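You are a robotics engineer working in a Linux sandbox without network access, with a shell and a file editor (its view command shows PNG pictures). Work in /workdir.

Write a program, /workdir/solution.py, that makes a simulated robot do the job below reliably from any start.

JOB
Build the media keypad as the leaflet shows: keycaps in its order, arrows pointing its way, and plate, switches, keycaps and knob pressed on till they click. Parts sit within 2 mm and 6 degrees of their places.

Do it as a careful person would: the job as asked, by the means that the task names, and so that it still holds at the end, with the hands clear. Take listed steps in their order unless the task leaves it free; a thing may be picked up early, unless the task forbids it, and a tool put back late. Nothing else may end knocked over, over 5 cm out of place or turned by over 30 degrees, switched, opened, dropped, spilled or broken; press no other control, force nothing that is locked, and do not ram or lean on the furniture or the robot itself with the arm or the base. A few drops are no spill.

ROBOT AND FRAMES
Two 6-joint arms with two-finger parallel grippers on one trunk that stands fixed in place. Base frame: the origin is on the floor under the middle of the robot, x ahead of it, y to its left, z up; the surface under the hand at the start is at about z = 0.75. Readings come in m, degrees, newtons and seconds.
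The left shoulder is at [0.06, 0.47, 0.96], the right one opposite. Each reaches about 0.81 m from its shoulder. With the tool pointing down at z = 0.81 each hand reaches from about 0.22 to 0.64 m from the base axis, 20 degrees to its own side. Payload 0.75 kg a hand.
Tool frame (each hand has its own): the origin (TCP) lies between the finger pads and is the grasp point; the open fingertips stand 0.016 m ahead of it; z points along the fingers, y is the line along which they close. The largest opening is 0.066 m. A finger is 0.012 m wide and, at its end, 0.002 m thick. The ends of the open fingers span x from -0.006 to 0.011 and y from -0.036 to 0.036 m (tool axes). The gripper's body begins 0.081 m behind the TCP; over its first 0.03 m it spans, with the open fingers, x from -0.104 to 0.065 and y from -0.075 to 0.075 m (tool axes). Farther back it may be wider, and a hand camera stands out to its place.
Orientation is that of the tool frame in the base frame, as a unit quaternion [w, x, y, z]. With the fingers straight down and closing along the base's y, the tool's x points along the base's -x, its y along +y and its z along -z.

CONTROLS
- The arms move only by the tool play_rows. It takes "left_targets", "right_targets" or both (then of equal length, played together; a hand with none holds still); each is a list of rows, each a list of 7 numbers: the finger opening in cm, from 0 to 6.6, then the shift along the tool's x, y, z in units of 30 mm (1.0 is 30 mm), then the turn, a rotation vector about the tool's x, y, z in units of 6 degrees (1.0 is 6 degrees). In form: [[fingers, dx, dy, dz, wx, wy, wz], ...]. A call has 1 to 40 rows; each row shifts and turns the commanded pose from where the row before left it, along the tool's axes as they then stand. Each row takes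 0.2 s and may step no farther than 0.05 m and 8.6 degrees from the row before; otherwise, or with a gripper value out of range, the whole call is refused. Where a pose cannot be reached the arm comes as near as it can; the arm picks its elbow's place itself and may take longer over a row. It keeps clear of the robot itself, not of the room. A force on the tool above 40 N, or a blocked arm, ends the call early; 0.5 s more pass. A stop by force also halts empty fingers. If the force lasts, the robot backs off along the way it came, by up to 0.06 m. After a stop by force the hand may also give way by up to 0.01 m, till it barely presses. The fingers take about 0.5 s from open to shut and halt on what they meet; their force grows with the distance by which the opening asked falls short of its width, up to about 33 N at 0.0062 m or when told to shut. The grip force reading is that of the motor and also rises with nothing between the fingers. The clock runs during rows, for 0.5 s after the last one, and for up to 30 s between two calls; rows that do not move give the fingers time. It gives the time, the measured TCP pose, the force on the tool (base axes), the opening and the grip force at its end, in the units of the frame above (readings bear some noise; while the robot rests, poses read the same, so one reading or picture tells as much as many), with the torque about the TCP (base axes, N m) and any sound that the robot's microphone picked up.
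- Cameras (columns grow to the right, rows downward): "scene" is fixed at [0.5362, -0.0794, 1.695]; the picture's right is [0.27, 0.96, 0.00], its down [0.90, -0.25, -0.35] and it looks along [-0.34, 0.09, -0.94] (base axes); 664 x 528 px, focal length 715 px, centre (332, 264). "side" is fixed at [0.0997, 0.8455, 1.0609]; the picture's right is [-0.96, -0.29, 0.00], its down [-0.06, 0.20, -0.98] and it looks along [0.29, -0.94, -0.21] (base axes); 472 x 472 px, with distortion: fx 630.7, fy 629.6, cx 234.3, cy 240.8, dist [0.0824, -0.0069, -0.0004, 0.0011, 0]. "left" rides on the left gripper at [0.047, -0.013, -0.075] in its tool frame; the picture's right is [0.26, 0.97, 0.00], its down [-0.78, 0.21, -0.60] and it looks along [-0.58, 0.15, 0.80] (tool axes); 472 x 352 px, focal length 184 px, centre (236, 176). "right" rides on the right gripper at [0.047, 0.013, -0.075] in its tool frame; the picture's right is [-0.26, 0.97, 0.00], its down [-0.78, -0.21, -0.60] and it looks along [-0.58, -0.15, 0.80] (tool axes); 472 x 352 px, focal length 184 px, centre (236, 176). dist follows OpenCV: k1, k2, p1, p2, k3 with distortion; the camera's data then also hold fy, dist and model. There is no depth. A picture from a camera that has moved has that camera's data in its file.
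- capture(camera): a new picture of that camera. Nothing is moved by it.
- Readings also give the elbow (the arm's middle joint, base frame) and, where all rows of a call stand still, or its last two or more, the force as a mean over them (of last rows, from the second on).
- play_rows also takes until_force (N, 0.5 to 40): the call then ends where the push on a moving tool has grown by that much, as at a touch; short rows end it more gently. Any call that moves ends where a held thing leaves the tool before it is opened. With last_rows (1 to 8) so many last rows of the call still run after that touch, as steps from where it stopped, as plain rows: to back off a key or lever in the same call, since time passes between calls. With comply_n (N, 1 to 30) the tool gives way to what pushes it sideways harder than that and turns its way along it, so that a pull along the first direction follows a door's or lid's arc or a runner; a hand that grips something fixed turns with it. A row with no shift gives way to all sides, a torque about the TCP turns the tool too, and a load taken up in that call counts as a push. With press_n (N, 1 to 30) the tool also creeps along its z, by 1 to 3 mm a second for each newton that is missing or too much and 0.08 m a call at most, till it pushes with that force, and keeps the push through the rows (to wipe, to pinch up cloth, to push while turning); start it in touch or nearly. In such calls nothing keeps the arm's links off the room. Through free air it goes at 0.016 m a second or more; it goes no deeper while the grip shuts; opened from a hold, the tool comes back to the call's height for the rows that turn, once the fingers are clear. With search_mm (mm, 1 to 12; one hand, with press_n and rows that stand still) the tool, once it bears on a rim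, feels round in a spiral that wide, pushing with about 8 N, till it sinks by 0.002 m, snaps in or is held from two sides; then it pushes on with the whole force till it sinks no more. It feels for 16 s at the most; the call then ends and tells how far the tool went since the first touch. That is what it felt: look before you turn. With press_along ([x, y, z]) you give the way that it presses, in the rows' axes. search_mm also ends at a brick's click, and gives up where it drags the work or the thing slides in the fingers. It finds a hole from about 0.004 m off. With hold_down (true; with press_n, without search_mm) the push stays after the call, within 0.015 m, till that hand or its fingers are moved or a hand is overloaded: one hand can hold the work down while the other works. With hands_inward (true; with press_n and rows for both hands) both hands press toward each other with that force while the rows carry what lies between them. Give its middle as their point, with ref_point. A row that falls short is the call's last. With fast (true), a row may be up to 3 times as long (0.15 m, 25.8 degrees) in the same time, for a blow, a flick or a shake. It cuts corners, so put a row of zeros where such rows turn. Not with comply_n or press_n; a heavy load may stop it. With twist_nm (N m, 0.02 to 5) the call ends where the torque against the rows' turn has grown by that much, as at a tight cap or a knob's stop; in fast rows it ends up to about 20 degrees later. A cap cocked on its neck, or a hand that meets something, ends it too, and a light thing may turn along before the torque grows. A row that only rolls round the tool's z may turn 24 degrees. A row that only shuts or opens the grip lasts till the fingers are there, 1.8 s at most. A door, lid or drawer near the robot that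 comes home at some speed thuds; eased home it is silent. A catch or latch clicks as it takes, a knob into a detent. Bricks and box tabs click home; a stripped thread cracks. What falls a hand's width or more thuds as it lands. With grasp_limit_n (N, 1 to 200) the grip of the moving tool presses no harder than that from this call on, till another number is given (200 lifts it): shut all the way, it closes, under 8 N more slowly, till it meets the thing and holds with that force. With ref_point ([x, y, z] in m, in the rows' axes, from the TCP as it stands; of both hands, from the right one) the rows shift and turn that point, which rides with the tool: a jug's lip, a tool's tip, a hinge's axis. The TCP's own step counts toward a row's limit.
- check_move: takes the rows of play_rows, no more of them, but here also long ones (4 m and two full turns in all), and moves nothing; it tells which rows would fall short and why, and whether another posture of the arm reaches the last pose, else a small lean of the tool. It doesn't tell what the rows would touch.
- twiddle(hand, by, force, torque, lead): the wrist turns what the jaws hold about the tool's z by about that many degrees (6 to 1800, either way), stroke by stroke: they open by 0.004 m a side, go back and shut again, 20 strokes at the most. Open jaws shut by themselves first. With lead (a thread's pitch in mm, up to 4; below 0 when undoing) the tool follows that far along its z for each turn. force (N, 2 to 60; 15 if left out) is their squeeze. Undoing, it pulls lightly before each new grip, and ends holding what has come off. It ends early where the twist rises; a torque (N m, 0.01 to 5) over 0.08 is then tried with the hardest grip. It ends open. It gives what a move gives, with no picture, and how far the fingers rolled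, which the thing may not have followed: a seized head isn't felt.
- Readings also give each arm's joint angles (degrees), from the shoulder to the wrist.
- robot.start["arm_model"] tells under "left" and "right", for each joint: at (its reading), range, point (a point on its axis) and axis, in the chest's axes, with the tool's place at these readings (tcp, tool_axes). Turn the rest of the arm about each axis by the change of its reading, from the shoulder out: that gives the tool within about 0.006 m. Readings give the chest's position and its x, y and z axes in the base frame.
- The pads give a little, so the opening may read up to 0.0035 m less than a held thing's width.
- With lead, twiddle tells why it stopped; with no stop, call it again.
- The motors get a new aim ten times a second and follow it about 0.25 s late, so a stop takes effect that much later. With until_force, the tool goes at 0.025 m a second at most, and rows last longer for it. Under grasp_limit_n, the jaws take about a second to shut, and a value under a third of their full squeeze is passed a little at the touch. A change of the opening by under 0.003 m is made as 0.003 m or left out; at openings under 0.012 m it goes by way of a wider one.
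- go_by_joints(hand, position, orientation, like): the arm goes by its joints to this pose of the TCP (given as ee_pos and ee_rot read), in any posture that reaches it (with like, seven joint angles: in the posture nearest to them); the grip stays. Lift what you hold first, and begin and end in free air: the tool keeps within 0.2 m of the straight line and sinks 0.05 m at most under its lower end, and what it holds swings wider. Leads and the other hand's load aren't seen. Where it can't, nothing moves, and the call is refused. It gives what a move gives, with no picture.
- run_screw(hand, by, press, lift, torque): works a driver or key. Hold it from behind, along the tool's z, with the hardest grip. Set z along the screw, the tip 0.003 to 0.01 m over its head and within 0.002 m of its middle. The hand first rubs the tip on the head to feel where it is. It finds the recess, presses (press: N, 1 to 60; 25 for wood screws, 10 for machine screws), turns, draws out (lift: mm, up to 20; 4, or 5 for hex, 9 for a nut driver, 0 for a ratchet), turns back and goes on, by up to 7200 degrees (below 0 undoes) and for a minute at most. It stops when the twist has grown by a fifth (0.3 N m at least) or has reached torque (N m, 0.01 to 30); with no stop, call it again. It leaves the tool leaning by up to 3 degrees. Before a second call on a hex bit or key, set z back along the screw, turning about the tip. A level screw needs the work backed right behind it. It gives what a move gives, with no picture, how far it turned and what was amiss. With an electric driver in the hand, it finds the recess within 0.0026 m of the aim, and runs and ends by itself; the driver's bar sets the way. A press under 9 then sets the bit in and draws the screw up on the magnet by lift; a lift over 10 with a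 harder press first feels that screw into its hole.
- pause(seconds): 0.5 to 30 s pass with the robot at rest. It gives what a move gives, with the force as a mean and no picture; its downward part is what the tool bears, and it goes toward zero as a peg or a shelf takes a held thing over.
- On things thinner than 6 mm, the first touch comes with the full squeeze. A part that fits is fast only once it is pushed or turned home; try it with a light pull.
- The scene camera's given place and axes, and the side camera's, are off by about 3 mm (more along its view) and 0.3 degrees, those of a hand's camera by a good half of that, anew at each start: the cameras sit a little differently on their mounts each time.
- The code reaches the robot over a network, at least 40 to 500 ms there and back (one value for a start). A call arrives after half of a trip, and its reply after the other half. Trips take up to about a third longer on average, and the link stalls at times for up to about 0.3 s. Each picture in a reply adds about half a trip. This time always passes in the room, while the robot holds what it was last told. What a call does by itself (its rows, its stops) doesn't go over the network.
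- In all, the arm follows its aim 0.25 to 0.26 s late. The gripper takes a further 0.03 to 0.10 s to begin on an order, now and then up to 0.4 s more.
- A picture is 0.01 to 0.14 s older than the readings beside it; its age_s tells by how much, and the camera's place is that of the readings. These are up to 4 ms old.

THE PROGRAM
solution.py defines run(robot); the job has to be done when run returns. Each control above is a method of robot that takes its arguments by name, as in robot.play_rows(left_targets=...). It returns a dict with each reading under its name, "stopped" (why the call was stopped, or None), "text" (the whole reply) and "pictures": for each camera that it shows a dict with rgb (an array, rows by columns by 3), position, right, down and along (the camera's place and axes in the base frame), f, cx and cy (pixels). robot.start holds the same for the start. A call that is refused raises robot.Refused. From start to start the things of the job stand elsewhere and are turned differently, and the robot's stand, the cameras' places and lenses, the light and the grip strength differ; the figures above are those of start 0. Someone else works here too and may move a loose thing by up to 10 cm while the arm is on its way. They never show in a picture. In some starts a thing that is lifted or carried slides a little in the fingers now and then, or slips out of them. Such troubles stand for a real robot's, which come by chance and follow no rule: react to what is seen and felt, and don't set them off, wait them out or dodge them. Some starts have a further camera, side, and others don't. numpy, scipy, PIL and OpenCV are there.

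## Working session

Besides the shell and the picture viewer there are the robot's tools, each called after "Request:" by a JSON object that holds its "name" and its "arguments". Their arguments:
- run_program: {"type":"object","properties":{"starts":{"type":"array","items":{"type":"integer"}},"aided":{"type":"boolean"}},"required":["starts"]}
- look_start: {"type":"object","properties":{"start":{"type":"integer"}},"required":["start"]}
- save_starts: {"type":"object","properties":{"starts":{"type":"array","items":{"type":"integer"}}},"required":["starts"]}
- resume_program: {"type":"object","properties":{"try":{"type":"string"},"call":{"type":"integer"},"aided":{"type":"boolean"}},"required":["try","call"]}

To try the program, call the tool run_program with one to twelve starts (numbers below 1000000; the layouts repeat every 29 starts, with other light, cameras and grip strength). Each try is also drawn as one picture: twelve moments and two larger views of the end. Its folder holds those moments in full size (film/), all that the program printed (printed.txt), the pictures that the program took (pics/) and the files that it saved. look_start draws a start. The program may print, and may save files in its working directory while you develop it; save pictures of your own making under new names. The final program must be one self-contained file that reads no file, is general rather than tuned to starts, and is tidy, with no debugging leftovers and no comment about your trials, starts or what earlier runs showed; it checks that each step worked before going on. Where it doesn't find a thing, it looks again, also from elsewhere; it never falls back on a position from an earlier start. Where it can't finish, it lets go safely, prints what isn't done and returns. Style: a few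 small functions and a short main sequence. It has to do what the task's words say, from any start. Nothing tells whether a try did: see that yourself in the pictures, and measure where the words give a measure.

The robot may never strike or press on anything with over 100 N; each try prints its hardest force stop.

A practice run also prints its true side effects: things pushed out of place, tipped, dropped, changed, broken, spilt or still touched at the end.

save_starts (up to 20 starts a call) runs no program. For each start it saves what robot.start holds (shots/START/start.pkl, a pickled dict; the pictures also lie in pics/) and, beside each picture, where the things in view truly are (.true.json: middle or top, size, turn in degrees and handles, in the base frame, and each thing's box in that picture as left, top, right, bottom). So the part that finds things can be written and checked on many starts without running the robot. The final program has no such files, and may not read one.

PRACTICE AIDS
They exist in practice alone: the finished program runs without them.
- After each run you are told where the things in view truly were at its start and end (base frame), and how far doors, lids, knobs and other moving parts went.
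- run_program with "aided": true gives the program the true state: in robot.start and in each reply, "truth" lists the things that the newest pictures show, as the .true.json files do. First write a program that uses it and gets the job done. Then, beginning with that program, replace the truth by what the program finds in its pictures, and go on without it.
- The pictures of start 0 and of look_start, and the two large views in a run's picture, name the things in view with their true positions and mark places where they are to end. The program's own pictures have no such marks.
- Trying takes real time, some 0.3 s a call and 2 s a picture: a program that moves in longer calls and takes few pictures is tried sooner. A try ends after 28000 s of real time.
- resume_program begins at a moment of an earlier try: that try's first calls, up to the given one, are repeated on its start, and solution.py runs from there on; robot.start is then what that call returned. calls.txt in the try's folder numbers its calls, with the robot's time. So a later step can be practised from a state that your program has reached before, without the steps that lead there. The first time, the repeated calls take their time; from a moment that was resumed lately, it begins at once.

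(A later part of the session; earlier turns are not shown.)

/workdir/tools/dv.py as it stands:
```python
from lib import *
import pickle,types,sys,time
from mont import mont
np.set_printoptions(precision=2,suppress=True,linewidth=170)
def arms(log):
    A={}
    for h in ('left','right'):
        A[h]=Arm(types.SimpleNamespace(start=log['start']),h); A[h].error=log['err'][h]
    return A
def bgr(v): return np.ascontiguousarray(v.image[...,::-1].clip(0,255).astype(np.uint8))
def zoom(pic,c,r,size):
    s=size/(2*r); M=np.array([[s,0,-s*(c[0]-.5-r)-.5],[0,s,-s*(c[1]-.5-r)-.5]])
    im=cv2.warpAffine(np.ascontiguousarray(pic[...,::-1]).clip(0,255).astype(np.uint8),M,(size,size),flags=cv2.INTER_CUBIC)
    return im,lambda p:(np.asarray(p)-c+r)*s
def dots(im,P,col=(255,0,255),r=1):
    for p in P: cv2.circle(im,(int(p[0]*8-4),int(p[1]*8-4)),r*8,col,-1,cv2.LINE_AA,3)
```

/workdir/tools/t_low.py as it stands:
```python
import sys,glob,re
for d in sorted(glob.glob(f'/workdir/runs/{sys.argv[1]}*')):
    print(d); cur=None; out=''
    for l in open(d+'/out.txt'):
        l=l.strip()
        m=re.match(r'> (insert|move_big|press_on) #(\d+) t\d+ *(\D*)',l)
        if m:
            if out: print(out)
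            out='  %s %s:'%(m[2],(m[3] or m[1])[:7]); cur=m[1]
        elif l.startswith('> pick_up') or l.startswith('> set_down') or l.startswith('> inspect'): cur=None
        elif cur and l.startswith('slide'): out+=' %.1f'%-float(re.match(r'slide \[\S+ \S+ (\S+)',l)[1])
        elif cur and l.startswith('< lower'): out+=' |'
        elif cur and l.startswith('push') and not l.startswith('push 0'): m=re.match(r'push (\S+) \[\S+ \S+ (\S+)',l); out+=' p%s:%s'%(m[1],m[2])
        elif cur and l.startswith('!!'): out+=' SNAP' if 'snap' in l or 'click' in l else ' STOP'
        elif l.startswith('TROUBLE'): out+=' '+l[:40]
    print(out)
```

Request:
{"name": "run_program", "arguments": {"starts": [2,3,5,6,9,11,12,13,15,18,19,22], "aided": true}}

```text
start 2: the program ran to its end; ended at 1587 s after 975 calls; force stops 0; side effects: none; picture: runs/044_start2/film.png
truly, at the start (base frame, m): keypad case middle [0.453, 0.142, 0.774], turned -100.0 degrees; keypad circuit board middle [0.435, 0.355, 0.779], turned -90.0 degrees; switch plate middle [0.345, 0.355, 0.771], turned -90.0 degrees; key switch middle [0.491, -0.04, 0.768], turned -176.0 degrees; key switch middle [0.272, -0.104, 0.757], turned 23.0 degrees; key switch middle [0.27, -0.009, 0.757], turned 169.0 degrees; key switch middle [0.337, -0.157, 0.757], turned 146.0 degrees; key switch middle [0.428, 0.029, 0.768], turned -14.0 degrees; keycap middle [0.26, -0.063, 0.754], turned 179.0 degrees; keycap middle [0.446, -0.098, 0.765], turned 44.0 degrees; keycap middle [0.305, 0.113, 0.765], turned -90.0 degrees; keycap middle [0.365, -0.101, 0.765], turned 93.0 degrees; keycap middle [0.395, -0.057, 0.765], turned 43.0 degrees; knurled knob middle [0.506, -0.137, 0.763],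 turned 84.0 degrees; project board middle [0.39, 0.16, 0.759], turned -90.0 degrees; leaflet middle [0.618, 0.16, 0.883], turned -90.0 degrees
truly, at the end (base frame, m): keypad case middle [0.449, 0.144, 0.774], turned -100.0 degrees; keypad circuit board middle [0.449, 0.145, 0.79], turned 80.0 degrees; switch plate middle [0.449, 0.144, 0.784], turned 80.0 degrees; key switch middle [0.453, 0.166, 0.789], turned -99.0 degrees; key switch middle [0.443, 0.11, 0.789], turned 170.0 degrees; key switch middle [0.446, 0.129, 0.789], turned -10.0 degrees; key switch middle [0.44, 0.091, 0.789], turned 80.0 degrees; key switch middle [0.45, 0.147, 0.789], turned 170.0 degrees; keycap middle [0.44, 0.091, 0.797], turned 80.0 degrees; keycap middle [0.443, 0.11, 0.797], turned 80.0 degrees; keycap middle [0.446, 0.129, 0.797], turned 79.0 degrees; keycap middle [0.45, 0.147, 0.797], turned -10.0 degrees; keycap middle [0.453, 0.166, 0.797], turned -100.0 degrees; knurled knob middle [0.458, 0.196, 0.796], turned 12.0 degrees; ruler middle [0.297, 0.702, 0.751], turned -92.0 degrees; steel parts dish middle [0.43, 0.56, 0.771], turned 0.0 degrees
#601 the blue keycap is not in the left hand as it should be
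end #975

start 3: the program ran to its end; ended at 1063 s after 648 calls; force stops 0; side effects: none; picture: runs/044_start3/film.png
truly, at the start (base frame, m): keypad case middle [0.339, 0.229, 0.774], turned -67.0 degrees; keypad circuit board middle [0.374, 0.41, 0.779], turned -88.0 degrees; switch plate middle [0.284, 0.407, 0.771], turned -88.0 degrees; key switch middle [0.467, -0.04, 0.757], turned -176.0 degrees; key switch middle [0.359, -0.07, 0.768], turned -19.0 degrees; key switch middle [0.419, -0.12, 0.757], turned 163.0 degrees; key switch middle [0.256, -0.113, 0.757], turned -57.0 degrees; key switch middle [0.445, 0.072, 0.768], turned -71.0 degrees; keycap middle [0.366, 0.107, 0.765], turned -8.0 degrees; keycap middle [0.242, 0.08, 0.765], turned -108.0 degrees; keycap middle [0.258, 0.165, 0.765], turned -49.0 degrees; keycap middle [0.253, -0.013, 0.765], turned 115.0 degrees; keycap middle [0.426, 0.031, 0.765], turned -123.0 degrees; knurled knob middle [0.35, 0.061, 0.769], turned 172.0 degrees; project board middle [0.336, 0.214, 0.759], turned -88.0 degrees; leaflet middle [0.568, 0.21, 0.883], turned -90.0 degrees
truly, at the end (base frame, m): keypad case middle [0.336, 0.231, 0.774], turned -67.0 degrees; keypad circuit board middle [0.335, 0.231, 0.79], turned -67.0 degrees; switch plate middle [0.336, 0.231, 0.784], turned -67.0 degrees; key switch middle [0.315, 0.28, 0.789], turned 23.0 degrees; key switch middle [0.337, 0.228, 0.789], turned 113.0 degrees; key switch middle [0.329, 0.245, 0.789], turned -67.0 degrees; key switch middle [0.322, 0.263, 0.789], turned -67.0 degrees; key switch middle [0.344, 0.21, 0.789], turned 23.0 degrees; keycap middle [0.315, 0.28, 0.797], turned -67.0 degrees; keycap middle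 [0.322, 0.263, 0.797], turned -67.0 degrees; keycap middle [0.329, 0.245, 0.797], turned -67.0 degrees; keycap middle [0.337, 0.228, 0.797], turned -156.0 degrees; keycap middle [0.344, 0.21, 0.797], turned 113.0 degrees; knurled knob middle [0.355, 0.183, 0.796], turned -44.0 degrees; steel parts dish middle [0.38, 0.61, 0.771], turned 0.0 degrees; power resistor middle [0.327, 0.788, 0.758], turned -85.0 degrees
end #648

start 5: the program ran to its end; ended at 1294 s after 838 calls; force stops 0; side effects: none; picture: runs/044_start5/film.png
truly, at the start (base frame, m): keypad case middle [0.48, 0.098, 0.774], turned 157.0 degrees; keypad circuit board middle [0.535, 0.305, 0.779], turned -90.0 degrees; switch plate middle [0.445, 0.305, 0.771], turned -90.0 degrees; key switch middle [0.402, -0.136, 0.768], turned 61.0 degrees; key switch middle [0.572, -0.202, 0.757], turned 43.0 degrees; key switch middle [0.391, -0.028, 0.768], turned 148.0 degrees; key switch middle [0.588, -0.054, 0.768], turned 33.0 degrees; key switch middle [0.586, 0.071, 0.768], turned -84.0 degrees; keycap middle [0.5, -0.12, 0.765], turned -90.0 degrees; keycap middle [0.474, -0.01, 0.765], turned 151.0 degrees; keycap middle [0.391, -0.065, 0.765], turned -109.0 degrees; keycap middle [0.484, -0.169, 0.765], turned 69.0 degrees; keycap middle [0.574, -0.011, 0.765], turned -173.0 degrees; knurled knob middle [0.512, -0.056, 0.769], turned 2.0 degrees; project board middle [0.49, 0.11, 0.759], turned -90.0 degrees; precision screwdriver middle [0.723, -0.172, 0.756], turned -6.0 degrees
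truly, at the end (base frame, m): keypad case middle [0.459, 0.143, 0.774], turned -135.0 degrees; keypad circuit board middle [0.459, 0.143, 0.79], turned 45.0 degrees; switch plate middle [0.459, 0.143, 0.784], turned 45.0 degrees; key switch middle [0.447, 0.131, 0.789], turned -45.0 degrees; key switch middle [0.421, 0.104, 0.789], turned 136.0 degrees; key switch middle [0.434, 0.118, 0.789], turned 45.0 degrees; key switch middle [0.461, 0.145, 0.789], turned 45.0 degrees; key switch middle [0.474, 0.158, 0.789], turned 136.0 degrees; keycap middle [0.421, 0.104, 0.797], turned 45.0 degrees; keycap middle [0.434, 0.118, 0.797], turned 43.0 degrees; keycap middle [0.447, 0.131, 0.797], turned 45.0 degrees; keycap middle [0.461, 0.145, 0.797], turned -45.0 degrees; keycap middle [0.474, 0.158, 0.797], turned -45.0 degrees; knurled knob middle [0.495, 0.18, 0.796], turned -65.0 degrees; ruler middle [0.395, 0.623, 0.751], turned -89.0 degrees; steel parts dish middle [0.53, 0.51, 0.771], turned 0.0 degrees
end #838

start 6: the program ran to its end; ended at 1134 s after 688 calls; force stops 3, the hardest at 41 N; side effects: none; picture: runs/044_start6/film.png
truly, at the start (base frame, m): keypad case middle [0.361, 0.129, 0.774], turned 174.0 degrees; keypad circuit board middle [0.385, 0.255, 0.779], turned -90.0 degrees; switch plate middle [0.295, 0.255, 0.771], turned -90.0 degrees; key switch middle [0.238, -0.094, 0.768], turned -22.0 degrees; key switch middle [0.213, -0.158, 0.757], turned -7.0 degrees; key switch middle [0.239, 0.018, 0.768], turned -154.0 degrees; key switch middle [0.437, -0.187, 0.768], turned -46.0 degrees; key switch middle [0.262, -0.198, 0.768], turned -73.0 degrees; keycap middle [0.387, -0.221, 0.765], turned 140.0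 degrees; keycap middle [0.442, -0.065, 0.765], turned 162.0 degrees; keycap middle [0.311, -0.091, 0.765], turned 66.0 degrees; keycap middle [0.303, 0.027, 0.765], turned 156.0 degrees; keycap middle [0.344, 0.029, 0.765], turned -78.0 degrees; knurled knob middle [0.407, -0.044, 0.769], turned 93.0 degrees; project board middle [0.34, 0.06, 0.759], turned -90.0 degrees; leaflet middle [0.568, 0.06, 0.883], turned -90.0 degrees
truly, at the end (base frame, m): keypad case middle [0.365, 0.12, 0.774], turned 171.0 degrees; keypad circuit board middle [0.366, 0.121, 0.79], turned 171.0 degrees; switch plate middle [0.365, 0.12, 0.784], turned 171.0 degrees; key switch middle [0.362, 0.12, 0.792], turned 171.0 degrees; key switch middle [0.418, 0.112, 0.789], turned -99.0 degrees; key switch middle [0.4, 0.115, 0.789], turned 171.0 degrees; key switch middle [0.381, 0.118, 0.789], turned 80.0 degrees; key switch middle [0.275, 0.074, 0.768], turned -89.0 degrees; keycap middle [0.388, -0.221, 0.765], turned 140.0 degrees; keycap middle [0.443, -0.065, 0.765], turned 162.0 degrees; keycap middle [0.312, -0.091, 0.765], turned 66.0 degrees; keycap middle [0.304, 0.027, 0.765], turned 156.0 degrees; keycap middle [0.345, 0.029, 0.765], turned -78.0 degrees; knurled knob middle [0.408, -0.044, 0.769], turned 93.0 degrees; steel parts dish middle [0.372, 0.449, 0.771], turned 1.0 degrees; ruler middle [0.242, 0.589, 0.751], turned -91.0 degrees
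#385 the keypad is no longer where it was
#436 the left arm was stopped: stopped in row 3 (left hand): the held thing left the tool; the commanded pose is now the measured one
#508 the left arm was stopped: stopped in row 10 (left hand): the force on the tool passed its limit at 40 N (the readings are from after the stop); the commanded pose is now the measured one
#563 the switch has turned in the fingers
#614 the left arm was stopped: stopped in row 9 (left hand): the force on the tool passed its limit at 40 N (the readings are from after the stop); the commanded pose is now the measured one
#673 the left arm was stopped: stopped in row 7 (left hand): the force on the tool passed its limit at 41 N (the readings are from after the stop); the commanded pose is now the measured one
Stopped, as the left arm was stopped: stopped in row 7 (left hand): the force on the tool passed its limit at 41 N (the readings are from after the stop); the commanded pose is now the measured one. Not done: switch 4, switch 5, the blue keycap, the green keycap, the yellow keycap, the white keycap, the red keycap, the knob
end #688

start 9: the program ran to its end; ended at 1139 s after 734 calls; force stops 0; side effects: none; picture: runs/044_start9/film.png
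truly, at the start (base frame, m): keypad case middle [0.341, 0.114, 0.774], turned -21.0 degrees; keypad circuit board middle [0.377, 0.261, 0.779], turned -88.0 degrees; switch plate middle [0.287, 0.258, 0.771], turned -88.0 degrees; key switch middle [0.245, -0.011, 0.768], turned -48.0 degrees; key switch middle [0.348, 0.035, 0.768], turned 113.0 degrees; key switch middle [0.261, -0.062, 0.768], turned 54.0 degrees; key switch middle [0.319, -0.064, 0.768], turned 90.0 degrees; key switch middle [0.329, -0.245, 0.757], turned 7.0 degrees; keycap middle [0.322, -0.149, 0.765], turned -165.0 degrees; keycap middle [0.376, -0.202, 0.765], turned -101.0 degrees; keycap middle [0.362, -0.237, 0.761], turned 22.0 degrees; keycap middle [0.433, -0.22, 0.765], turned 176.0 degrees; keycap middle [0.439, 0.039, 0.765], turned -54.0 degrees; knurled knob middle [0.301, 0.005, 0.769], turned -46.0 degrees; precision screwdriver middle [0.573, -0.222, 0.756], turned -6.0 degrees; precision screwdriver middle [0.583, -0.254, 0.756], turned 3.0 degrees
truly, at the end (base frame, m): keypad case middle [0.34, 0.117, 0.774], turned -21.0 degrees; keypad circuit board middle [0.34, 0.117, 0.79], turned -20.0 degrees; switch plate middle [0.34, 0.117, 0.784], turned -21.0 degrees; key switch middle [0.289, 0.136, 0.789], turned -111.0 degrees; key switch middle [0.325, 0.122, 0.789], turned -111.0 degrees; key switch middle [0.343, 0.115, 0.789], turned -111.0 degrees; key switch middle [0.307, 0.129, 0.789], turned -22.0 degrees; key switch middle [0.361, 0.109, 0.789], turned -21.0 degrees; keycap middle [0.289, 0.136, 0.797], turned -21.0 degrees; keycap middle [0.307, 0.129, 0.797], turned -21.0 degrees; keycap middle [0.325, 0.122, 0.797], turned -22.0 degrees; keycap middle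 [0.343, 0.115, 0.797], turned 160.0 degrees; keycap middle [0.361, 0.109, 0.797], turned 69.0 degrees; knurled knob middle [0.388, 0.099, 0.796], turned -134.0 degrees; ruler middle [0.239, 0.564, 0.751], turned -90.0 degrees; steel parts dish middle [0.38, 0.46, 0.771], turned 0.0 degrees
end #734

start 11: the program ran to its end; ended at 752 s after 505 calls; force stops 4, the hardest at 45 N; side effects: none; picture: runs/044_start11/film.png
truly, at the start (base frame, m): keypad case middle [0.395, 0.11, 0.774], turned -90.0 degrees; keypad circuit board middle [0.385, 0.305, 0.779], turned -90.0 degrees; switch plate middle [0.295, 0.305, 0.771], turned -90.0 degrees; key switch middle [0.381, 0.001, 0.768], turned 171.0 degrees; key switch middle [0.345, -0.117, 0.768], turned -145.0 degrees; key switch middle [0.376, -0.158, 0.768], turned 86.0 degrees; key switch middle [0.237, -0.083, 0.768], turned 12.0 degrees; key switch middle [0.28, -0.198, 0.758], turned 12.0 degrees; keycap middle [0.307, 0.051, 0.765], turned -9.0 degrees; keycap middle [0.443, 0.02, 0.765], turned 129.0 degrees; keycap middle [0.461, 0.087, 0.754], turned -179.0 degrees; keycap middle [0.243, 0.072, 0.765], turned -136.0 degrees; keycap middle [0.328, -0.174, 0.765], turned 126.0 degrees; knurled knob middle [0.433, -0.101, 0.769], turned -124.0 degrees; project board middle [0.34, 0.11, 0.759], turned -90.0 degrees; leaflet middle [0.568, 0.11, 0.883], turned -90.0 degrees
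truly, at the end (base frame, m): keypad case middle [0.395, 0.101, 0.774], turned -91.0 degrees; keypad circuit board middle [0.395, 0.1, 0.79], turned 89.0 degrees; switch plate middle [0.395, 0.101, 0.784], turned 89.0 degrees; key switch middle [0.394, 0.066, 0.789], turned 179.0 degrees; key switch middle [0.394, 0.085, 0.789], turned 89.0 degrees; key switch middle [0.394, 0.075, 0.801], turned 180.0 degrees; key switch middle [0.238, -0.083, 0.768], turned 12.0 degrees; key switch middle [0.393, 0.047, 0.789], turned -91.0 degrees; keycap middle [0.308, 0.051, 0.765], turned -9.0 degrees; keycap middle [0.444, 0.02, 0.765], turned 129.0 degrees; keycap middle [0.461, 0.087, 0.754], turned -179.0 degrees; keycap middle [0.244, 0.072, 0.765], turned -136.0 degrees; keycap middle [0.329, -0.174, 0.765], turned 126.0 degrees; knurled knob middle [0.434, -0.101, 0.769], turned -124.0 degrees; ruler middle [0.248, 0.588, 0.751], turned -91.0 degrees; steel parts dish middle [0.371, 0.501, 0.771], turned -1.0 degrees
#203 the left arm was stopped: stopped in row 4 (left hand): the held thing left the tool; the commanded pose is now the measured one
#271 the left arm was stopped: stopped in row 1 (left hand): the force on the tool passed its limit at 40 N (the readings are from after the stop); the commanded pose is now the measured one
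#328 the switch is not in the left hand as it should be
#373 the left arm was stopped: stopped in row 7 (left hand): the force on the tool passed its limit at 43 N (the readings are from after the stop); the commanded pose is now the measured one
#462 the switch did not click
#501 the left arm was stopped: stopped in row 1 (left hand): the force on the tool passed its limit at 40 N (the readings are from after the stop); the commanded pose is now the measured one
Stopped, as the left arm was stopped: stopped in row 1 (left hand): the force on the tool passed its limit at 40 N (the readings are from after the stop); the commanded pose is now the measured one. Not done: switch 2, switch 3, switch 4, switch 5, the blue keycap, the green keycap, the yellow keycap, the white keycap, the red keycap, the knob
end #505

start 12: the program ran to its end; ended at 555 s after 407 calls; force stops 3, the hardest at 41 N; side effects: none; picture: runs/044_start12/film.png
truly, at the start (base frame, m): keypad case middle [0.445, 0.11, 0.774], turned -90.0 degrees; keypad circuit board middle [0.435, 0.305, 0.779], turned -90.0 degrees; switch plate middle [0.345, 0.305, 0.771], turned -90.0 degrees; key switch middle [0.372, -0.022, 0.768], turned -100.0 degrees; key switch middle [0.371, -0.141, 0.768], turned 45.0 degrees; key switch middle [0.446, -0.178, 0.768], turned 33.0 degrees; key switch middle [0.488, -0.099, 0.768], turned -137.0 degrees; key switch middle [0.379, 0.039, 0.768], turned -69.0 degrees; keycap middle [0.397, 0.074, 0.765], turned -73.0 degrees; keycap middle [0.511, 0.037, 0.754], turned 91.0 degrees; keycap middle [0.316, -0.164, 0.765], turned -2.0 degrees; keycap middle [0.461, 0.001, 0.765], turned -90.0 degrees; keycap middle [0.31, 0.083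, 0.765], turned -105.0 degrees; knurled knob middle [0.265, -0.082, 0.76], turned 73.0 degrees; project board middle [0.39, 0.11, 0.759], turned -90.0 degrees; leaflet middle [0.618, 0.11, 0.883], turned -90.0 degrees
truly, at the end (base frame, m): keypad case middle [0.408, 0.136, 0.774], turned 15.0 degrees; keypad circuit board middle [0.408, 0.136, 0.79], turned -165.0 degrees; switch plate middle [0.408, 0.136, 0.784], turned -165.0 degrees; key switch middle [0.372, -0.022, 0.768], turned -100.0 degrees; key switch middle [0.371, -0.141, 0.768], turned 45.0 degrees; key switch middle [0.446, -0.178, 0.768], turned 33.0 degrees; key switch middle [0.488, -0.099, 0.768], turned -137.0 degrees; key switch middle [0.379, 0.039, 0.768], turned -69.0 degrees; keycap middle [0.397, 0.074, 0.765], turned -74.0 degrees; keycap middle [0.511, 0.037, 0.754], turned 91.0 degrees; keycap middle [0.316, -0.164, 0.765], turned -2.0 degrees; keycap middle [0.461, 0.001, 0.765], turned -90.0 degrees; keycap middle [0.31, 0.083, 0.765], turned -105.0 degrees; knurled knob middle [0.265, -0.082, 0.76], turned 73.0 degrees; ruler middle [0.301, 0.602, 0.751], turned -93.0 degrees; steel parts dish middle [0.423, 0.497, 0.771], turned -3.0 degrees
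#113 the left arm was stopped: stopped in row 12 (left hand): the held thing left the tool; the commanded pose is now the measured one
#186 the plate did not click
#234 the plate does not lie on its pins
#280 the plate does not lie on its pins
#343 the plate did not click
#403 the plate did not click
Stopped, as the plate did not click. Not done: the plate, switch 1, switch 2, switch 3, switch 4, switch 5, the blue keycap, the green keycap, the yellow keycap, the white keycap, the red keycap, the knob
end #407

start 13: the program ran to its end; ended at 1221 s after 642 calls; force stops 1, the hardest at 40 N; side effects: none; picture: runs/044_start13/film.png
truly, at the start (base frame, m): keypad case middle [0.391, 0.101, 0.774], turned -7.0 degrees; keypad circuit board middle [0.435, 0.255, 0.779], turned -90.0 degrees; switch plate middle [0.345, 0.255, 0.771], turned -90.0 degrees; key switch middle [0.411, -0.063, 0.768], turned -60.0 degrees; key switch middle [0.313, -0.076, 0.769], turned -88.0 degrees; key switch middle [0.44, -0.194, 0.768], turned 46.0 degrees; key switch middle [0.362, -0.022, 0.768], turned -172.0 degrees; key switch middle [0.304, -0.152, 0.768], turned 115.0 degrees; keycap middle [0.414, -0.24, 0.762], turned -156.0 degrees; keycap middle [0.295, -0.02, 0.765], turned 36.0 degrees; keycap middle [0.387, -0.172, 0.765], turned 69.0 degrees; keycap middle [0.3, -0.109, 0.765], turned 105.0 degrees; keycap middle [0.292, -0.205, 0.765], turned -72.0 degrees; knurled knob middle [0.347, -0.213, 0.769], turned 106.0 degrees; project board middle [0.39, 0.06, 0.759], turned -90.0 degrees; leaflet middle [0.618, 0.06, 0.883], turned -90.0 degrees
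truly, at the end (base frame, m): keypad case middle [0.395, 0.105, 0.774], turned -27.0 degrees; keypad circuit board middle [0.395, 0.104, 0.79], turned 153.0 degrees; switch plate middle [0.395, 0.105, 0.784], turned 153.0 degrees; key switch middle [0.357, 0.064, 0.768], turned 167.0 degrees; key switch middle [0.407, 0.042, 0.768], turned -1.0 degrees; key switch middle [0.441, -0.194, 0.768], turned 46.0 degrees; key switch middle [0.443, 0.08, 0.789], turned -119.0 degrees; key switch middle [0.305, -0.152, 0.768], turned 115.0 degrees; keycap middle [0.415, -0.242, 0.761], turned -159.0 degrees; keycap middle [0.296, -0.02, 0.765], turned 36.0 degrees; keycap middle [0.388, -0.172, 0.765], turned 69.0 degrees; keycap middle [0.301, -0.109, 0.765], turned 105.0 degrees; keycap middle [0.293, -0.205, 0.765], turned -72.0 degrees; knurled knob middle [0.348, -0.213, 0.769], turned 106.0 degrees; ruler middle [0.308, 0.564, 0.751], turned -93.0 degrees; steel parts dish middle [0.43, 0.46, 0.771], turned 0.0 degrees
#195 the switch is not in the left hand as it should be
#266 the switch has turned in the fingers
#369 the left arm was stopped: stopped in row 5 (left hand): the force on the tool passed its limit at 40 N (the readings are from after the stop); the commanded pose is now the measured one
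#507 the switch is not in the left hand as it should be
#578 the switch is not in the left hand as it should be
#637 the switch is not in the left hand as it should be
Stopped, as the switch is not in the left hand as it should be. Not done: switch 1, switch 2, switch 3, switch 4, switch 5, the blue keycap, the green keycap, the yellow keycap, the white keycap, the red keycap, the knob
end #642

start 15: the program ran to its end; ended at 832 s after 612 calls; force stops 0; side effects: none; picture: runs/044_start15/film.png
truly, at the start (base frame, m): keypad case middle [0.382, 0.248, 0.774], turned 168.0 degrees; keypad circuit board middle [0.435, 0.405, 0.779], turned -90.0 degrees; switch plate middle [0.345, 0.405, 0.771], turned -90.0 degrees; key switch middle [0.304, -0.057, 0.768], turned 123.0 degrees; key switch middle [0.297, 0.087, 0.768], turned -36.0 degrees; key switch middle [0.514, 0.181, 0.757], turned 57.0 degrees; key switch middle [0.358, -0.11, 0.757], turned 10.0 degrees; key switch middle [0.358, 0.017, 0.768], turned -174.0 degrees; keycap middle [0.299, 0.175, 0.765], turned 139.0 degrees; keycap middle [0.491, 0.108, 0.765], turned 97.0 degrees; keycap middle [0.419, 0.118, 0.765], turned -67.0 degrees; keycap middle [0.418, 0.081, 0.765], turned -87.0 degrees; keycap middle [0.432, 0.032, 0.765], turned 171.0 degrees; knurled knob middle [0.461, -0.066, 0.769], turned -177.0 degrees; precision screwdriver middle [0.623, -0.072, 0.756], turned -6.0 degrees; project board middle [0.39, 0.21, 0.759], turned -90.0 degrees
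truly, at the end (base frame, m): keypad case middle [0.38, 0.249, 0.774], turned 167.0 degrees; keypad circuit board middle [0.379, 0.249, 0.79], turned -12.0 degrees; switch plate middle [0.38, 0.249, 0.784], turned -13.0 degrees; key switch middle [0.383, 0.248, 0.789], turned 77.0 degrees; key switch middle [0.364, 0.252, 0.789], turned -103.0 degrees; key switch middle [0.346, 0.256, 0.789], turned -102.0 degrees; key switch middle [0.327, 0.261, 0.789], turned 167.0 degrees; key switch middle [0.402, 0.244, 0.789], turned -13.0 degrees; keycap middle [0.327, 0.261, 0.797], turned -13.0 degrees; keycap middle [0.346, 0.256, 0.797], turned -10.0 degrees; keycap middle [0.364, 0.252, 0.797], turned -14.0 degrees; keycap middle [0.383, 0.248, 0.797], turned 167.0 degrees; keycap middle [0.402, 0.244, 0.797], turned -13.0 degrees; knurled knob middle [0.43, 0.238, 0.796], turned 10.0 degrees; steel parts dish middle [0.43, 0.61, 0.771], turned 0.0 degrees; ruler middle [0.288, 0.702, 0.751], turned -89.0 degrees
end #612

start 18: the program ran to its end; ended at 1756 s after 1158 calls; force stops 0; side effects: none; picture: runs/044_start18/film.png
truly, at the start (base frame, m): keypad case middle [0.279, 0.146, 0.774], turned 45.0 degrees; keypad circuit board middle [0.385, 0.355, 0.779], turned -90.0 degrees; switch plate middle [0.295, 0.355, 0.771], turned -90.0 degrees; key switch middle [0.292, -0.113, 0.768], turned -111.0 degrees; key switch middle [0.46, -0.004, 0.757], turned 104.0 degrees; key switch middle [0.385, 0.026, 0.768], turned -178.0 degrees; key switch middle [0.355, -0.059, 0.768], turned -132.0 degrees; key switch middle [0.456, -0.138, 0.757], turned 136.0 degrees; keycap middle [0.413, -0.071, 0.765], turned -136.0 degrees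; keycap middle [0.437, 0.132, 0.765], turned -124.0 degrees; keycap middle [0.436, 0.08, 0.765], turned -7.0 degrees; keycap middle [0.396, -0.162, 0.754], turned -34.0 degrees; keycap middle [0.313, -0.055, 0.765], turned 1.0 degrees; knurled knob middle [0.25, -0.101, 0.769], turned -112.0 degrees; precision screwdriver middle [0.573, -0.122, 0.756], turned -6.0 degrees; leaflet middle [0.568, 0.16, 0.883], turned -90.0 degrees
truly, at the end (base frame, m): keypad case middle [0.273, 0.151, 0.774], turned 44.0 degrees; keypad circuit board middle [0.273, 0.151, 0.79], turned -136.0 degrees; switch plate middle [0.273, 0.151, 0.784], turned -136.0 degrees; key switch middle [0.298, 0.176, 0.789], turned 134.0 degrees; key switch middle [0.284, 0.162, 0.789], turned -136.0 degrees; key switch middle [0.311, 0.189, 0.789], turned -45.0 degrees; key switch middle [0.257, 0.136, 0.789], turned 44.0 degrees; key switch middle [0.27, 0.149, 0.789], turned -46.0 degrees; keycap middle [0.311, 0.189, 0.797], turned -136.0 degrees; keycap middle [0.298, 0.176, 0.797], turned -137.0 degrees; keycap middle [0.284, 0.162, 0.797], turned -136.0 degrees; keycap middle [0.27, 0.149, 0.797], turned -135.0 degrees; keycap middle [0.257, 0.136, 0.797], turned -135.0 degrees; knurled knob middle [0.236, 0.115, 0.796], turned 68.0 degrees; steel parts dish middle [0.375, 0.556, 0.771], turned -1.0 degrees; ruler middle [0.241, 0.628, 0.751], turned -89.0 degrees
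#123 the switch is no longer where it was
#334 the left arm was stopped: stopped in row 5 (left hand): the held thing left the tool; the commanded pose is now the measured one
#862 the white keycap would not come upright
#943 the white keycap is not in the left hand as it should be
end #1158

start 19: the program ran to its end; ended at 1118 s after 662 calls; force stops 0; side effects: none; picture: runs/044_start19/film.png
truly, at the start (base frame, m): keypad case middle [0.444, 0.155, 0.774], turned -90.0 degrees; keypad circuit board middle [0.435, 0.35, 0.779], turned -90.0 degrees; switch plate middle [0.345, 0.351, 0.771], turned -90.0 degrees; key switch middle [0.441, 0.046, 0.768], turned -146.0 degrees; key switch middle [0.458, -0.102, 0.768], turned -37.0 degrees; key switch middle [0.341, -0.191, 0.757], turned -1.0 degrees; key switch middle [0.302, 0.024, 0.768], turned 73.0 degrees; key switch middle [0.332, -0.081, 0.77], turned -90.0 degrees; keycap middle [0.396, 0.043, 0.765], turned 129.0 degrees; keycap middle [0.404, -0.033, 0.765], turned 132.0 degrees; keycap middle [0.396, 0.086, 0.765], turned 37.0 degrees; keycap middle [0.355, 0.126, 0.765], turned -95.0 degrees; keycap middle [0.297, -0.09, 0.765], turned -30.0 degrees; knurled knob middle [0.385, -0.131, 0.769], turned 67.0 degrees; project board middle [0.389, 0.155, 0.759], turned -90.0 degrees; leaflet middle [0.618, 0.16, 0.883], turned -90.0 degrees
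truly, at the end (base frame, m): keypad case middle [0.435, 0.158, 0.774], turned -89.0 degrees; keypad circuit board middle [0.435, 0.159, 0.79], turned 91.0 degrees; switch plate middle [0.435, 0.158, 0.784], turned 91.0 degrees; key switch middle [0.436, 0.104, 0.789], turned 0.0 degrees; key switch middle [0.435, 0.161, 0.789], turned -179.0 degrees; key switch middle [0.436, 0.123, 0.789], turned 1.0 degrees; key switch middle [0.435, 0.142, 0.789], turned 180.0 degrees; key switch middle [0.435, 0.18, 0.789], turned -91.0 degrees; keycap middle [0.436, 0.104, 0.797], turned 90.0 degrees; keycap middle [0.436, 0.123, 0.797], turned 91.0 degrees; keycap middle [0.435, 0.142, 0.797], turned 90.0 degrees; keycap middle [0.435, 0.161, 0.797], turned -90.0 degrees; keycap middle [0.435, 0.18, 0.797], turned -179.0 degrees; knurled knob middle [0.434, 0.21, 0.796], turned -160.0 degrees; steel parts dish middle [0.42, 0.553, 0.771], turned -1.0 degrees; ruler middle [0.301, 0.692, 0.751], turned -87.0 degrees
end #662

start 22: the program ran to its end; ended at 1239 s after 823 calls; force stops 1, the hardest at 40 N; side effects: none; picture: runs/044_start22/film.png
truly, at the start (base frame, m): keypad case middle [0.445, 0.11, 0.774], turned -90.0 degrees; keypad circuit board middle [0.435, 0.305, 0.779], turned -90.0 degrees; switch plate middle [0.345, 0.305, 0.771], turned -90.0 degrees; key switch middle [0.259, 0.086, 0.757], turned -46.0 degrees; key switch middle [0.368, 0.065, 0.768], turned -63.0 degrees; key switch middle [0.414, -0.157, 0.768], turned 120.0 degrees; key switch middle [0.327, 0.063, 0.768], turned -162.0 degrees; key switch middle [0.295, -0.056, 0.768], turned -67.0 degrees; keycap middle [0.479, -0.091, 0.765], turned 96.0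 degrees; keycap middle [0.287, -0.208, 0.754], turned 172.0 degrees; keycap middle [0.464, 0.005, 0.765], turned -152.0 degrees; keycap middle [0.429, -0.105, 0.765], turned -107.0 degrees; keycap middle [0.381, -0.191, 0.762], turned 50.0 degrees; knurled knob middle [0.302, 0.0, 0.769], turned 137.0 degrees; project board middle [0.39, 0.11, 0.759], turned -90.0 degrees; leaflet middle [0.618, 0.11, 0.883], turned -90.0 degrees
truly, at the end (base frame, m): keypad case middle [0.405, 0.129, 0.774], turned 18.0 degrees; keypad circuit board middle [0.405, 0.129, 0.79], turned -162.0 degrees; switch plate middle [0.405, 0.129, 0.784], turned -162.0 degrees; key switch middle [0.457, 0.145, 0.789], turned 18.0 degrees; key switch middle [0.402, 0.128, 0.789], turned 18.0 degrees; key switch middle [0.42, 0.134, 0.789], turned 18.0 degrees; key switch middle [0.384, 0.122, 0.789], turned 17.0 degrees; key switch middle [0.439, 0.14, 0.789], turned -74.0 degrees; keycap middle [0.457, 0.145, 0.797], turned -163.0 degrees; keycap middle [0.439, 0.14, 0.797], turned -163.0 degrees; keycap middle [0.42, 0.134, 0.797], turned -163.0 degrees; keycap middle [0.402, 0.128, 0.797], turned 17.0 degrees; keycap middle [0.384, 0.122, 0.797], turned -71.0 degrees; knurled knob middle [0.355, 0.114, 0.796], turned 175.0 degrees; ruler middle [0.292, 0.581, 0.751], turned -90.0 degrees; power resistor middle [0.381, 0.682, 0.758], turned -84.0 degrees
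#470 the left arm was stopped: stopped in row 13 (left hand): the force on the tool passed its limit at 40 N (the readings are from after the stop); the commanded pose is now the measured one
end #823
```

```bash
cd /workdir; python3 tools/t_low.py 044_start6; grep -n "TROUBLE\|> fit_\|> recover" runs/044_start6/out.txt | head -20 | cut -c1-110
```

```text
/workdir/runs/044_start6
  45 circuit: 1.6 0.7 0.2 |
  73 plate k: -1.0 2.4 4.9 | 0.2 1.5 |
  106 left : 0.4 p14:0.2 p20:0.5 SNAP p26:1.2
  195 insert: -1.9 2.2 | SNAP p14:1.3
  224 insert: -0.1 1.8 | SNAP p14:0.9
  281 insert: 0.1 2.5 | SNAP p14:0.8
  317 insert: 1.7 5.6 | STOP 4.0 7.9 | 4.7 8.8 | 3.2 6.9 | 4.9 9.4 | 3.8 7.1 | 3.1 6.9 | TROUBLE the keypad is no longer where it STOP
  433 insert: STOP TROUBLE the left arm was stopped: stoppe
  497 insert: 7.8 STOP TROUBLE the left arm was stopped: stoppe
  550 insert: 5.5 9.1 | TROUBLE the switch has turned in the fin
  603 insert: 6.9 STOP TROUBLE the left arm was stopped: stoppe
  655 insert: 7.1 10.5 | STOP TROUBLE the left arm was stopped: stoppe
4: > fit_circuit_board #45 t54 
26: > fit_plate #73 t93 
63: > fit_small #117 t148  switch -54.100
119: > fit_small #206 t294  switch -35.050
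142: > fit_small #236 t340  switch -16.000
180: > fit_small #293 t426  switch 3.050
245:   TROUBLE the keypad is no longer where it was
246: > recover #385 t645 
257: > fit_small #407 t689  switch 3.050
274:   TROUBLE the left arm was stopped: stopped in row 3 (left hand): the held thing left the tool; the comma
275: > recover #436 t737 
279: > fit_small #442 t745  switch 3.050
319:    TROUBLE the left arm was stopped: stopped in row 10 (left hand): the force on the tool passed its limi
320: > recover #508 t849 
328: > fit_small #524 t873  switch 3.050
356:   TROUBLE the switch has turned in the fingers
357: > recover #563 t928 
365: > fit_small #579 t957  switch 3.050
387:    TROUBLE the left arm was stopped: stopped in row 9 (left hand): the force on the tool passed its limit
388: > recover #614 t1017 
```

```bash
cd /workdir && cat tools/pics.py; awk '/> fit_small/{n++} n==4' runs/044_start6/out.txt | awk '/> insert/{p=1} p' | head -60 | cut -c1-150
```

```text
from dv import *
import glob
# run tags scale cols [crop radius]
d=sorted(glob.glob(f'/workdir/runs/{sys.argv[1]}*'),key=len)[0]
P=pickle.load(open(d+'/pics.pkl','rb')); tags=sys.argv[2].split(','); ims=[]; k=float(sys.argv[3])
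for i,(tag,pic,C,T,w,truth,fits,side) in enumerate(P):
    if tag in tags or str(i) in tags or tags==['all'] or any('-' in t and int(t.split('-')[0])<=i<=int(t.split('-')[1]) for t in tags):
        im=255*(pic['rgb']/255.)**.8; v=View(pic,C)
        if len(sys.argv)>5:
            c=v.project(fits[0][2][:3,3] if fits and np.ptp(fits[0][0][:,0])<.05 else carry(T,[0.005,0,.035])); r=int(sys.argv[5]); im,f=zoom(im,c,r,int(2*r*k))
        else: im=cv2.resize(im[...,::-1].astype(np.uint8),None,fx=k,fy=k,interpolation=cv2.INTER_CUBIC); f=lambda p:p*k
        for e,g,p in fits: dots(im,f(seen_edges(v,e,inv(C)@p)[1]),(255,0,255),1)
        cv2.putText(im,f'{i} {tag} {side[0]}',(3,14),0,.45,(0,255,255),1); ims.append(im)
mont(ims,int(sys.argv[4]),'/workdir/tmp/a.png')
  > insert #317 t465 
   measure_held pic43 q0.66 [0.9 0.2 0.8 0.4 -2.2 0.5]
   line_up pic43 q0.66 [-0.0 0.3 0.2 0.2 0.0 0.0]
   > lower #321 t468 left 5
    settle 5 [0.6 -1.1 0.7 -0.1 0.3 -0.3]
    slide [0.3 -1.0 -1.7 0.1 0.3 0.2] F [-1.2 -0.5  7.3]
    slide [0.1 -1.0 -5.6 0.2 0.2 -0.1] F [ 1.  -2.4 13.1]
   < lower [-0.5 -1.   4.6]
   !! 330 ['left hand out of reach, approached as far as the arm can: row 27 (row 27: joint 6 at its end (1 is at the shoulder); short by 0.002 m and 
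   measure_held pic44 q0.57 [0.0 -0.2 0.1 -0.3 -2.0 -1.1]
   line_up pic44 q0.65 [-0.2 0.2 -0.2 -0.0 0.2 1.7]
   > lower #331 t498 left 5
    settle 5 [-1.4 0.7 0.3 -0.3 -0.2 35.8]
    slide [-1.3 -0.9 -4.0 0.0 -0.6 37.5] F [-2.6  2.7  7.2]
    slide [-2.1 -2.4 -7.9 0.1 -0.5 37.0] F [-6.9  7.3 17.3]
   < lower [ 1.3 -2.5  7. ]
   measure_held pic45 q0.56 [0.0 -0.0 0.3 -0.3 0.6 -0.7]
   line_up pic45 q0.68 [-0.0 0.5 -0.2 -0.0 -0.1 0.0]
   > lower #340 t523 left 5
    settle 5 [-1.8 1.1 -0.6 0.1 -0.0 32.4]
    slide [-1.6 0.6 -4.7 0.2 -0.8 36.2] F [1.6 1.2 6.6]
    slide [-1.6 -5.9 -8.8 1.3 -0.8 35.7] F [-5.7  7.6  7.6]
   < lower [ 0.7 -5.9  7.9]
   measure_held pic46 q0.52 [0.0 0.1 0.3 0.0 0.6 0.1]
   line_up pic46 q0.68 [-0.0 0.0 -0.0 -0.0 -0.0 -0.0]
   > lower #349 t547 left 5
    settle 5 [0.1 -2.0 0.3 0.6 -0.1 28.9]
    slide [-0.6 -1.7 -3.2 0.0 -0.5 34.6] F [-2.8  5.2  5.9]
    slide [-1.0 -1.9 -6.9 -0.1 -0.1 35.1] F [-9.1 10.4 12. ]
   < lower [ 0.6 -1.9  5.9]
   measure_held pic47 q0.50 [0.1 0.2 0.2 0.4 -0.3 0.3]
   line_up pic47 q0.67 [0.1 0.0 0.3 0.0 -0.1 0.0]
   > lower #358 t570 left 5
    settle 5 [-1.5 -1.0 -1.0 0.1 -0.3 25.7]
    slide [-1.0 -0.5 -4.9 0.3 -1.0 34.3] F [-3.8  2.8 11.3]
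    slide [-1.5 -9.9 -9.4 1.6 -1.0 33.6] F [-7.7  8.2  8. ]
   < lower [ 0.4 -9.9  8.4]
   measure_held pic48 q0.52 [0.2 0.1 0.3 0.3 -0.0 0.4]
   line_up pic48 q0.69 [-0.6 0.4 -0.2 0.0 -0.0 0.0]
   > lower #367 t595 left 5
    settle 5 [1.0 0.3 0.5 0.2 0.2 22.3]
    slide [1.4 -6.5 -3.8 1.0 -0.7 32.6] F [ 2.1 -1.7  2.1]
    slide [0.5 -6.5 -7.1 1.3 -0.3 32.0] F [-9.6 11.2 11.8]
   < lower [-1.4 -6.4  6. ]
   measure_held pic49 q0.61 [0.4 0.2 0.4 0.4 -1.2 0.6]
   line_up pic49 q0.70 [0.0 -0.3 0.2 -0.0 0.0 0.0]
   > lower #376 t620 left 5
    settle 5 [1.2 0.3 0.1 -0.2 -0.1 19.5]
    slide [-0.1 -0.6 -3.1 -0.2 0.1 31.7] F [-8.8  9.9  6.9]
    slide [-1.6 0.4 -6.9 -0.5 0.0 31.4] F [-9.3  9.3 13.5]
   < lower [1.1 0.2 6. ]
   measure_held pic50 q0.63 [-0.2 -0.2 -0.4 0.0 -0.8 -0.0]
   line_up pic50 q0.19 [-3.0 5.5 -0.3 0.1 0.3 0.0]
   TROUBLE the keypad is no longer where it was
 > recover #385 t645 
  > free_hands #385 t645 
   !! 386 ['left hand out of reach, approached as far as the arm can: row 4 (row 4: joint 6 at its end (1 is at the shoulder); short by 0.005 m and 7.
   > set_down #386 t647  left
    !! 387 ['left hand out of reach, approached as far as the arm can: row 1 (row 1: joint 6 at its end (1 is at the shoulder); short by 0.004 m and 5
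    settle 5 [1.1 -0.2 0.3 0.2 0.3 -15.7]
```

```bash
cd /workdir && sed -n '268,275p' runs/044_start6/out.txt | cut -c1-170; echo; python3 tools/t_low.py 044_start11;  awk '/> fit_small/{n++} n==2' runs/044_start11/out.txt | awk '/> pick_up/{p=1} p' | head -30 | cut -c1-170
```

```text
   settle 5 [-1.6 0.6 -1.6 -0.0 -0.1 -12.4]
   slide [-1.4 0.1 -1.3 0.1 -0.4 -12.9] F [ 0.9 -1.4  4. ]
   width 0.0138
   measure_held pic59 q0.38 [-0.8 -0.1 0.2 1.0 -1.6 2.0]
  > insert #433 t731 
   !! 436 ['heard: thud'] stopped in row 3 (left hand): the held thing left the tool; the commanded pose is now the measured one [2.0, -1.9, -0.3]
   TROUBLE the left arm was stopped: stopped in row 3 (left hand): the held thing left the tool; the commanded pose is now the measured one
 > recover #436 t737 

/workdir/runs/044_start11
  45 circuit: 0.2 0.9 5.5 | 0.1 0.3 |
  74 plate k: -1.3 1.8 3.0 |
  100 left : -0.3 p14:0.3 p20:0.3 p26:0.5 SNAP p32:1.5
  166 insert: 0.5 1.9 | SNAP p14:1.4
  198 insert: STOP TROUBLE the left arm was stopped: stoppe
  259 insert: SNAP 10.6 14.2 | STOP TROUBLE the left arm was stopped: stoppe TROUBLE the switch is not in the left ha
  356 insert: 10.3 14.2 | STOP TROUBLE the left arm was stopped: stoppe
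  415 insert: 7.6 10.2 | -1.6 2.2 | 0.0 3.1 | p14:0.8 p20:1.6 p26:2.0 p32:2.4
  450 left : 7.3 p14:0.0 p20:0.0 p26:0.1 p32:0.1 p38:0.2 STOP TROUBLE the switch did not click
  489 insert: SNAP 5.5 9.3 | STOP TROUBLE the left arm was stopped: stoppe
  > pick_up #185 t258  left Thing(switch [383.   2. 768.] T0)
   reach_for pic23 q0.57 [-0.2 -0.1 0.0 0.1 0.1 -0.4]
   settle 5 [0.4 -0.5 -0.2 0.1 0.0 -0.2]
   slide [-0.1 0.1 -0.0 0.1 0.2 0.0] F [ 2.4 -2.5  1.9]
   width 0.0137
   measure_held pic24 q0.50 [-0.9 -0.0 0.1 -0.0 0.4 0.0]
  > insert #198 t281 
   measure_held pic25 q0.61 [0.9 -0.1 0.5 -0.3 -2.4 -0.0]
   line_up pic25 q0.68 [0.2 -0.1 -0.1 0.0 0.0 -0.0]
   > lower #202 t284 left 5
    !! 203 [] stopped in row 4 (left hand): the held thing left the tool; the commanded pose is now the measured one [3.6, -3.9, 0.5]
    TROUBLE the left arm was stopped: stopped in row 4 (left hand): the held thing left the tool; the commanded pose is now the measured one
 > recover #203 t286 
  > free_hands #203 t286 
  > survey #206 t289 
  < [ 437. -101.]yel [463.  87.]yel [ 329. -172.]red [245.  74.]whi [307.  53.]blu [442.  22.]gre [239. -82.]whi [ 380. -157.]whi [ 348. -118.]whi
```

```bash
cd /workdir && python3 tools/t_low.py 044_start12; awk '/> fit_plate/{n++} n>=1' runs/044_start12/out.txt | grep -v "^ *slide\|^ *settle\|^ *push" | head -70 | cut -c1-150
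```

```text
/workdir/runs/044_start12
  45 case: 0.1 3.2 4.8 | 0.7 2.0 |
  75 circuit: 0.4 0.7 0.2 |
  100 plate k: -0.2 STOP TROUBLE the left arm was stopped: stoppe
  125 plate: 0.4 0.3 1.4 |
  144 plate k: 0.2 1.1 3.2 |
  169 left : 0.4 p14:0.1 p20:0.2 p26:0.2 p32:0.3 p38:0.3 p44:0.4 STOP TROUBLE the plate did not click
  191 plate: -1.0 -0.2 1.1 |
  209 plate k: 0.1 1.6 2.5 | TROUBLE the plate does not lie on its pi
  239 plate: -0.3 0.3 1.1 |
  256 plate k: -0.0 1.5 1.9 | TROUBLE the plate does not lie on its pi
  285 plate: -1.4 0.1 1.2 |
  305 plate k: 0.5 1.5 0.8 |
  330 left : 0.1 p14:0.2 p20:0.2 p26:0.3 p32:0.3 p38:0.4 p44:0.4 STOP TROUBLE the plate did not click
  348 plate: 0.3 -0.0 0.9 |
  365 plate k: 1.0 1.1 1.1 |
  390 left : 1.2 p14:0.7 p20:0.8 p26:0.9 p32:1.0 p38:1.0 p44:1.1 STOP TROUBLE the plate did not click
 > fit_plate #100 t129 
  > put_on_pins #100 t129  plate 21.500
   > move_big #100 t129  plate keypad 3.500
    > measure_big #100 t129  keypad
     measure_big pic8 q0.58 [-0.5 0.1 0.2 -0.0 0.1 0.1]
     measure_big pic8 q0.45 [0.7 -0.1 0.3 0.1 -0.2 0.1]
    > measure_big #103 t131  plate
     measure_big pic9 q0.77 [0.6 0.5 0.3 -0.1 -0.1 -0.2]
     measure_big pic9 q0.49 [-0.5 -0.5 -0.0 0.0 0.2 -0.2]
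    width 0.0453
    > lay_down #112 t144  plate 3.500
     !! 113 [] stopped in row 12 (left hand): the held thing left the tool; the commanded pose is now the measured one [1.9, -1.7, 0.7]
     TROUBLE the left arm was stopped: stopped in row 12 (left hand): the held thing left the tool; the commanded pose is now the measured one
 > recover #113 t147 
  > free_hands #113 t147 
  > find_big #116 t151  plate
  > survey #122 t165 
  < [ 317. -168.]yel [510.  35.]gre [460.  -2.]whi [396.  71.]blu [310.  79.]red [452. 227.]whi [328. 155.]whi [266. -82.]yel [322. 176.]whi [ 488. -1
 > fit_plate #125 t173 
  > put_on_pins #125 t173  plate 21.500
   > move_big #125 t173  plate
    > measure_big #125 t173  plate
     measure_big pic13 q0.82 [-0.0 0.5 -0.1 -0.1 0.0 0.0]
     measure_big pic13 q0.54 [0.1 -0.5 -0.1 0.0 -0.0 0.0]
    width 0.0453
    > lay_down #134 t185  plate 6
     lay_down pic14 q0.67 [-0.2 0.0 0.5 0.0 0.0 0.2]
     > lower #138 t190 left 6
     < lower [0.4 0.3 0.4]
   > move_big #144 t198  plate keypad 3.500
    > measure_big #144 t198  keypad
     measure_big pic15 q0.57 [0.5 0.5 0.0 0.1 0.2 0.2]
     measure_big pic15 q0.43 [-0.5 -0.5 0.1 0.1 0.3 0.2]
    > measure_big #147 t203  plate
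     measure_big pic16 q0.75 [-0.0 -0.3 0.1 0.0 0.2 0.2]
     measure_big pic16 q0.46 [0.0 0.3 -0.2 0.0 -0.3 0.2]
    width 0.0453
    > lay_down #156 t216  plate 3.500
     lay_down pic17 q0.77 [0.3 0.0 0.2 0.4 -0.1 -0.1]
     > lower #160 t222 left 3.500
     < lower [ 0.5 -0.1  2.2]
   > measure_big #166 t230  plate
    measure_big pic18 q0.82 [-0.2 -0.0 -1.5 0.0 -0.4 -0.1]
    measure_big pic18 q0.55 [0.3 -0.0 -1.4 -0.1 0.5 -0.1]
  > press_on #169 t232 left 28
   !! 184 [] stopped in row 2 (left hand): the force on the tool passed its limit at 41 N (the readings are from after the stop); the commanded pose i
  < press_on False
  TROUBLE the plate did not click
 > recover #186 t254 
  > free_hands #186 t254 
  > survey #188 t256 
  < [ 315. -168.]yel [510.  35.]gre [460.  -2.]whi [396.  71.]blu [310.  79.]red [266. -82.]yel [ 488. -102.]whi [ 444. -182.]whi [371. -26.]whi [ 369
 > fit_plate #191 t260 
  > put_on_pins #191 t260  plate 21.500
   > move_big #191 t260  plate
    > measure_big #191 t260  plate
     measure_big pic20 q0.81 [-0.2 -0.2 0.2 -0.0 -0.0 0.1]
     measure_big pic20 q0.55 [0.2 0.2 0.2 0.0 0.1 0.1]
    width 0.0453
    > lay_down #199 t274  plate 6
     lay_down pic21 q0.66 [0.3 -0.0 0.1 -0.4 0.1 -0.1]
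     > lower #203 t279 left 6
     < lower [-0.7  0.1  0.1]
   > move_big #209 t287  plate keypad 3.500
    > measure_big #209 t287  keypad
     measure_big pic22 q0.55 [-0.2 -0.9 0.1 0.1 -0.1 -0.2]
     measure_big pic22 q0.44 [0.4 0.9 0.4 -0.0 -0.0 -0.3]
    > measure_big #212 t290  plate
     measure_big pic23 q0.76 [-0.2 -0.8 0.5 -0.1 -0.1 0.3]
     measure_big pic23 q0.48 [0.2 0.7 0.1 -0.0 0.2 0.2]
```

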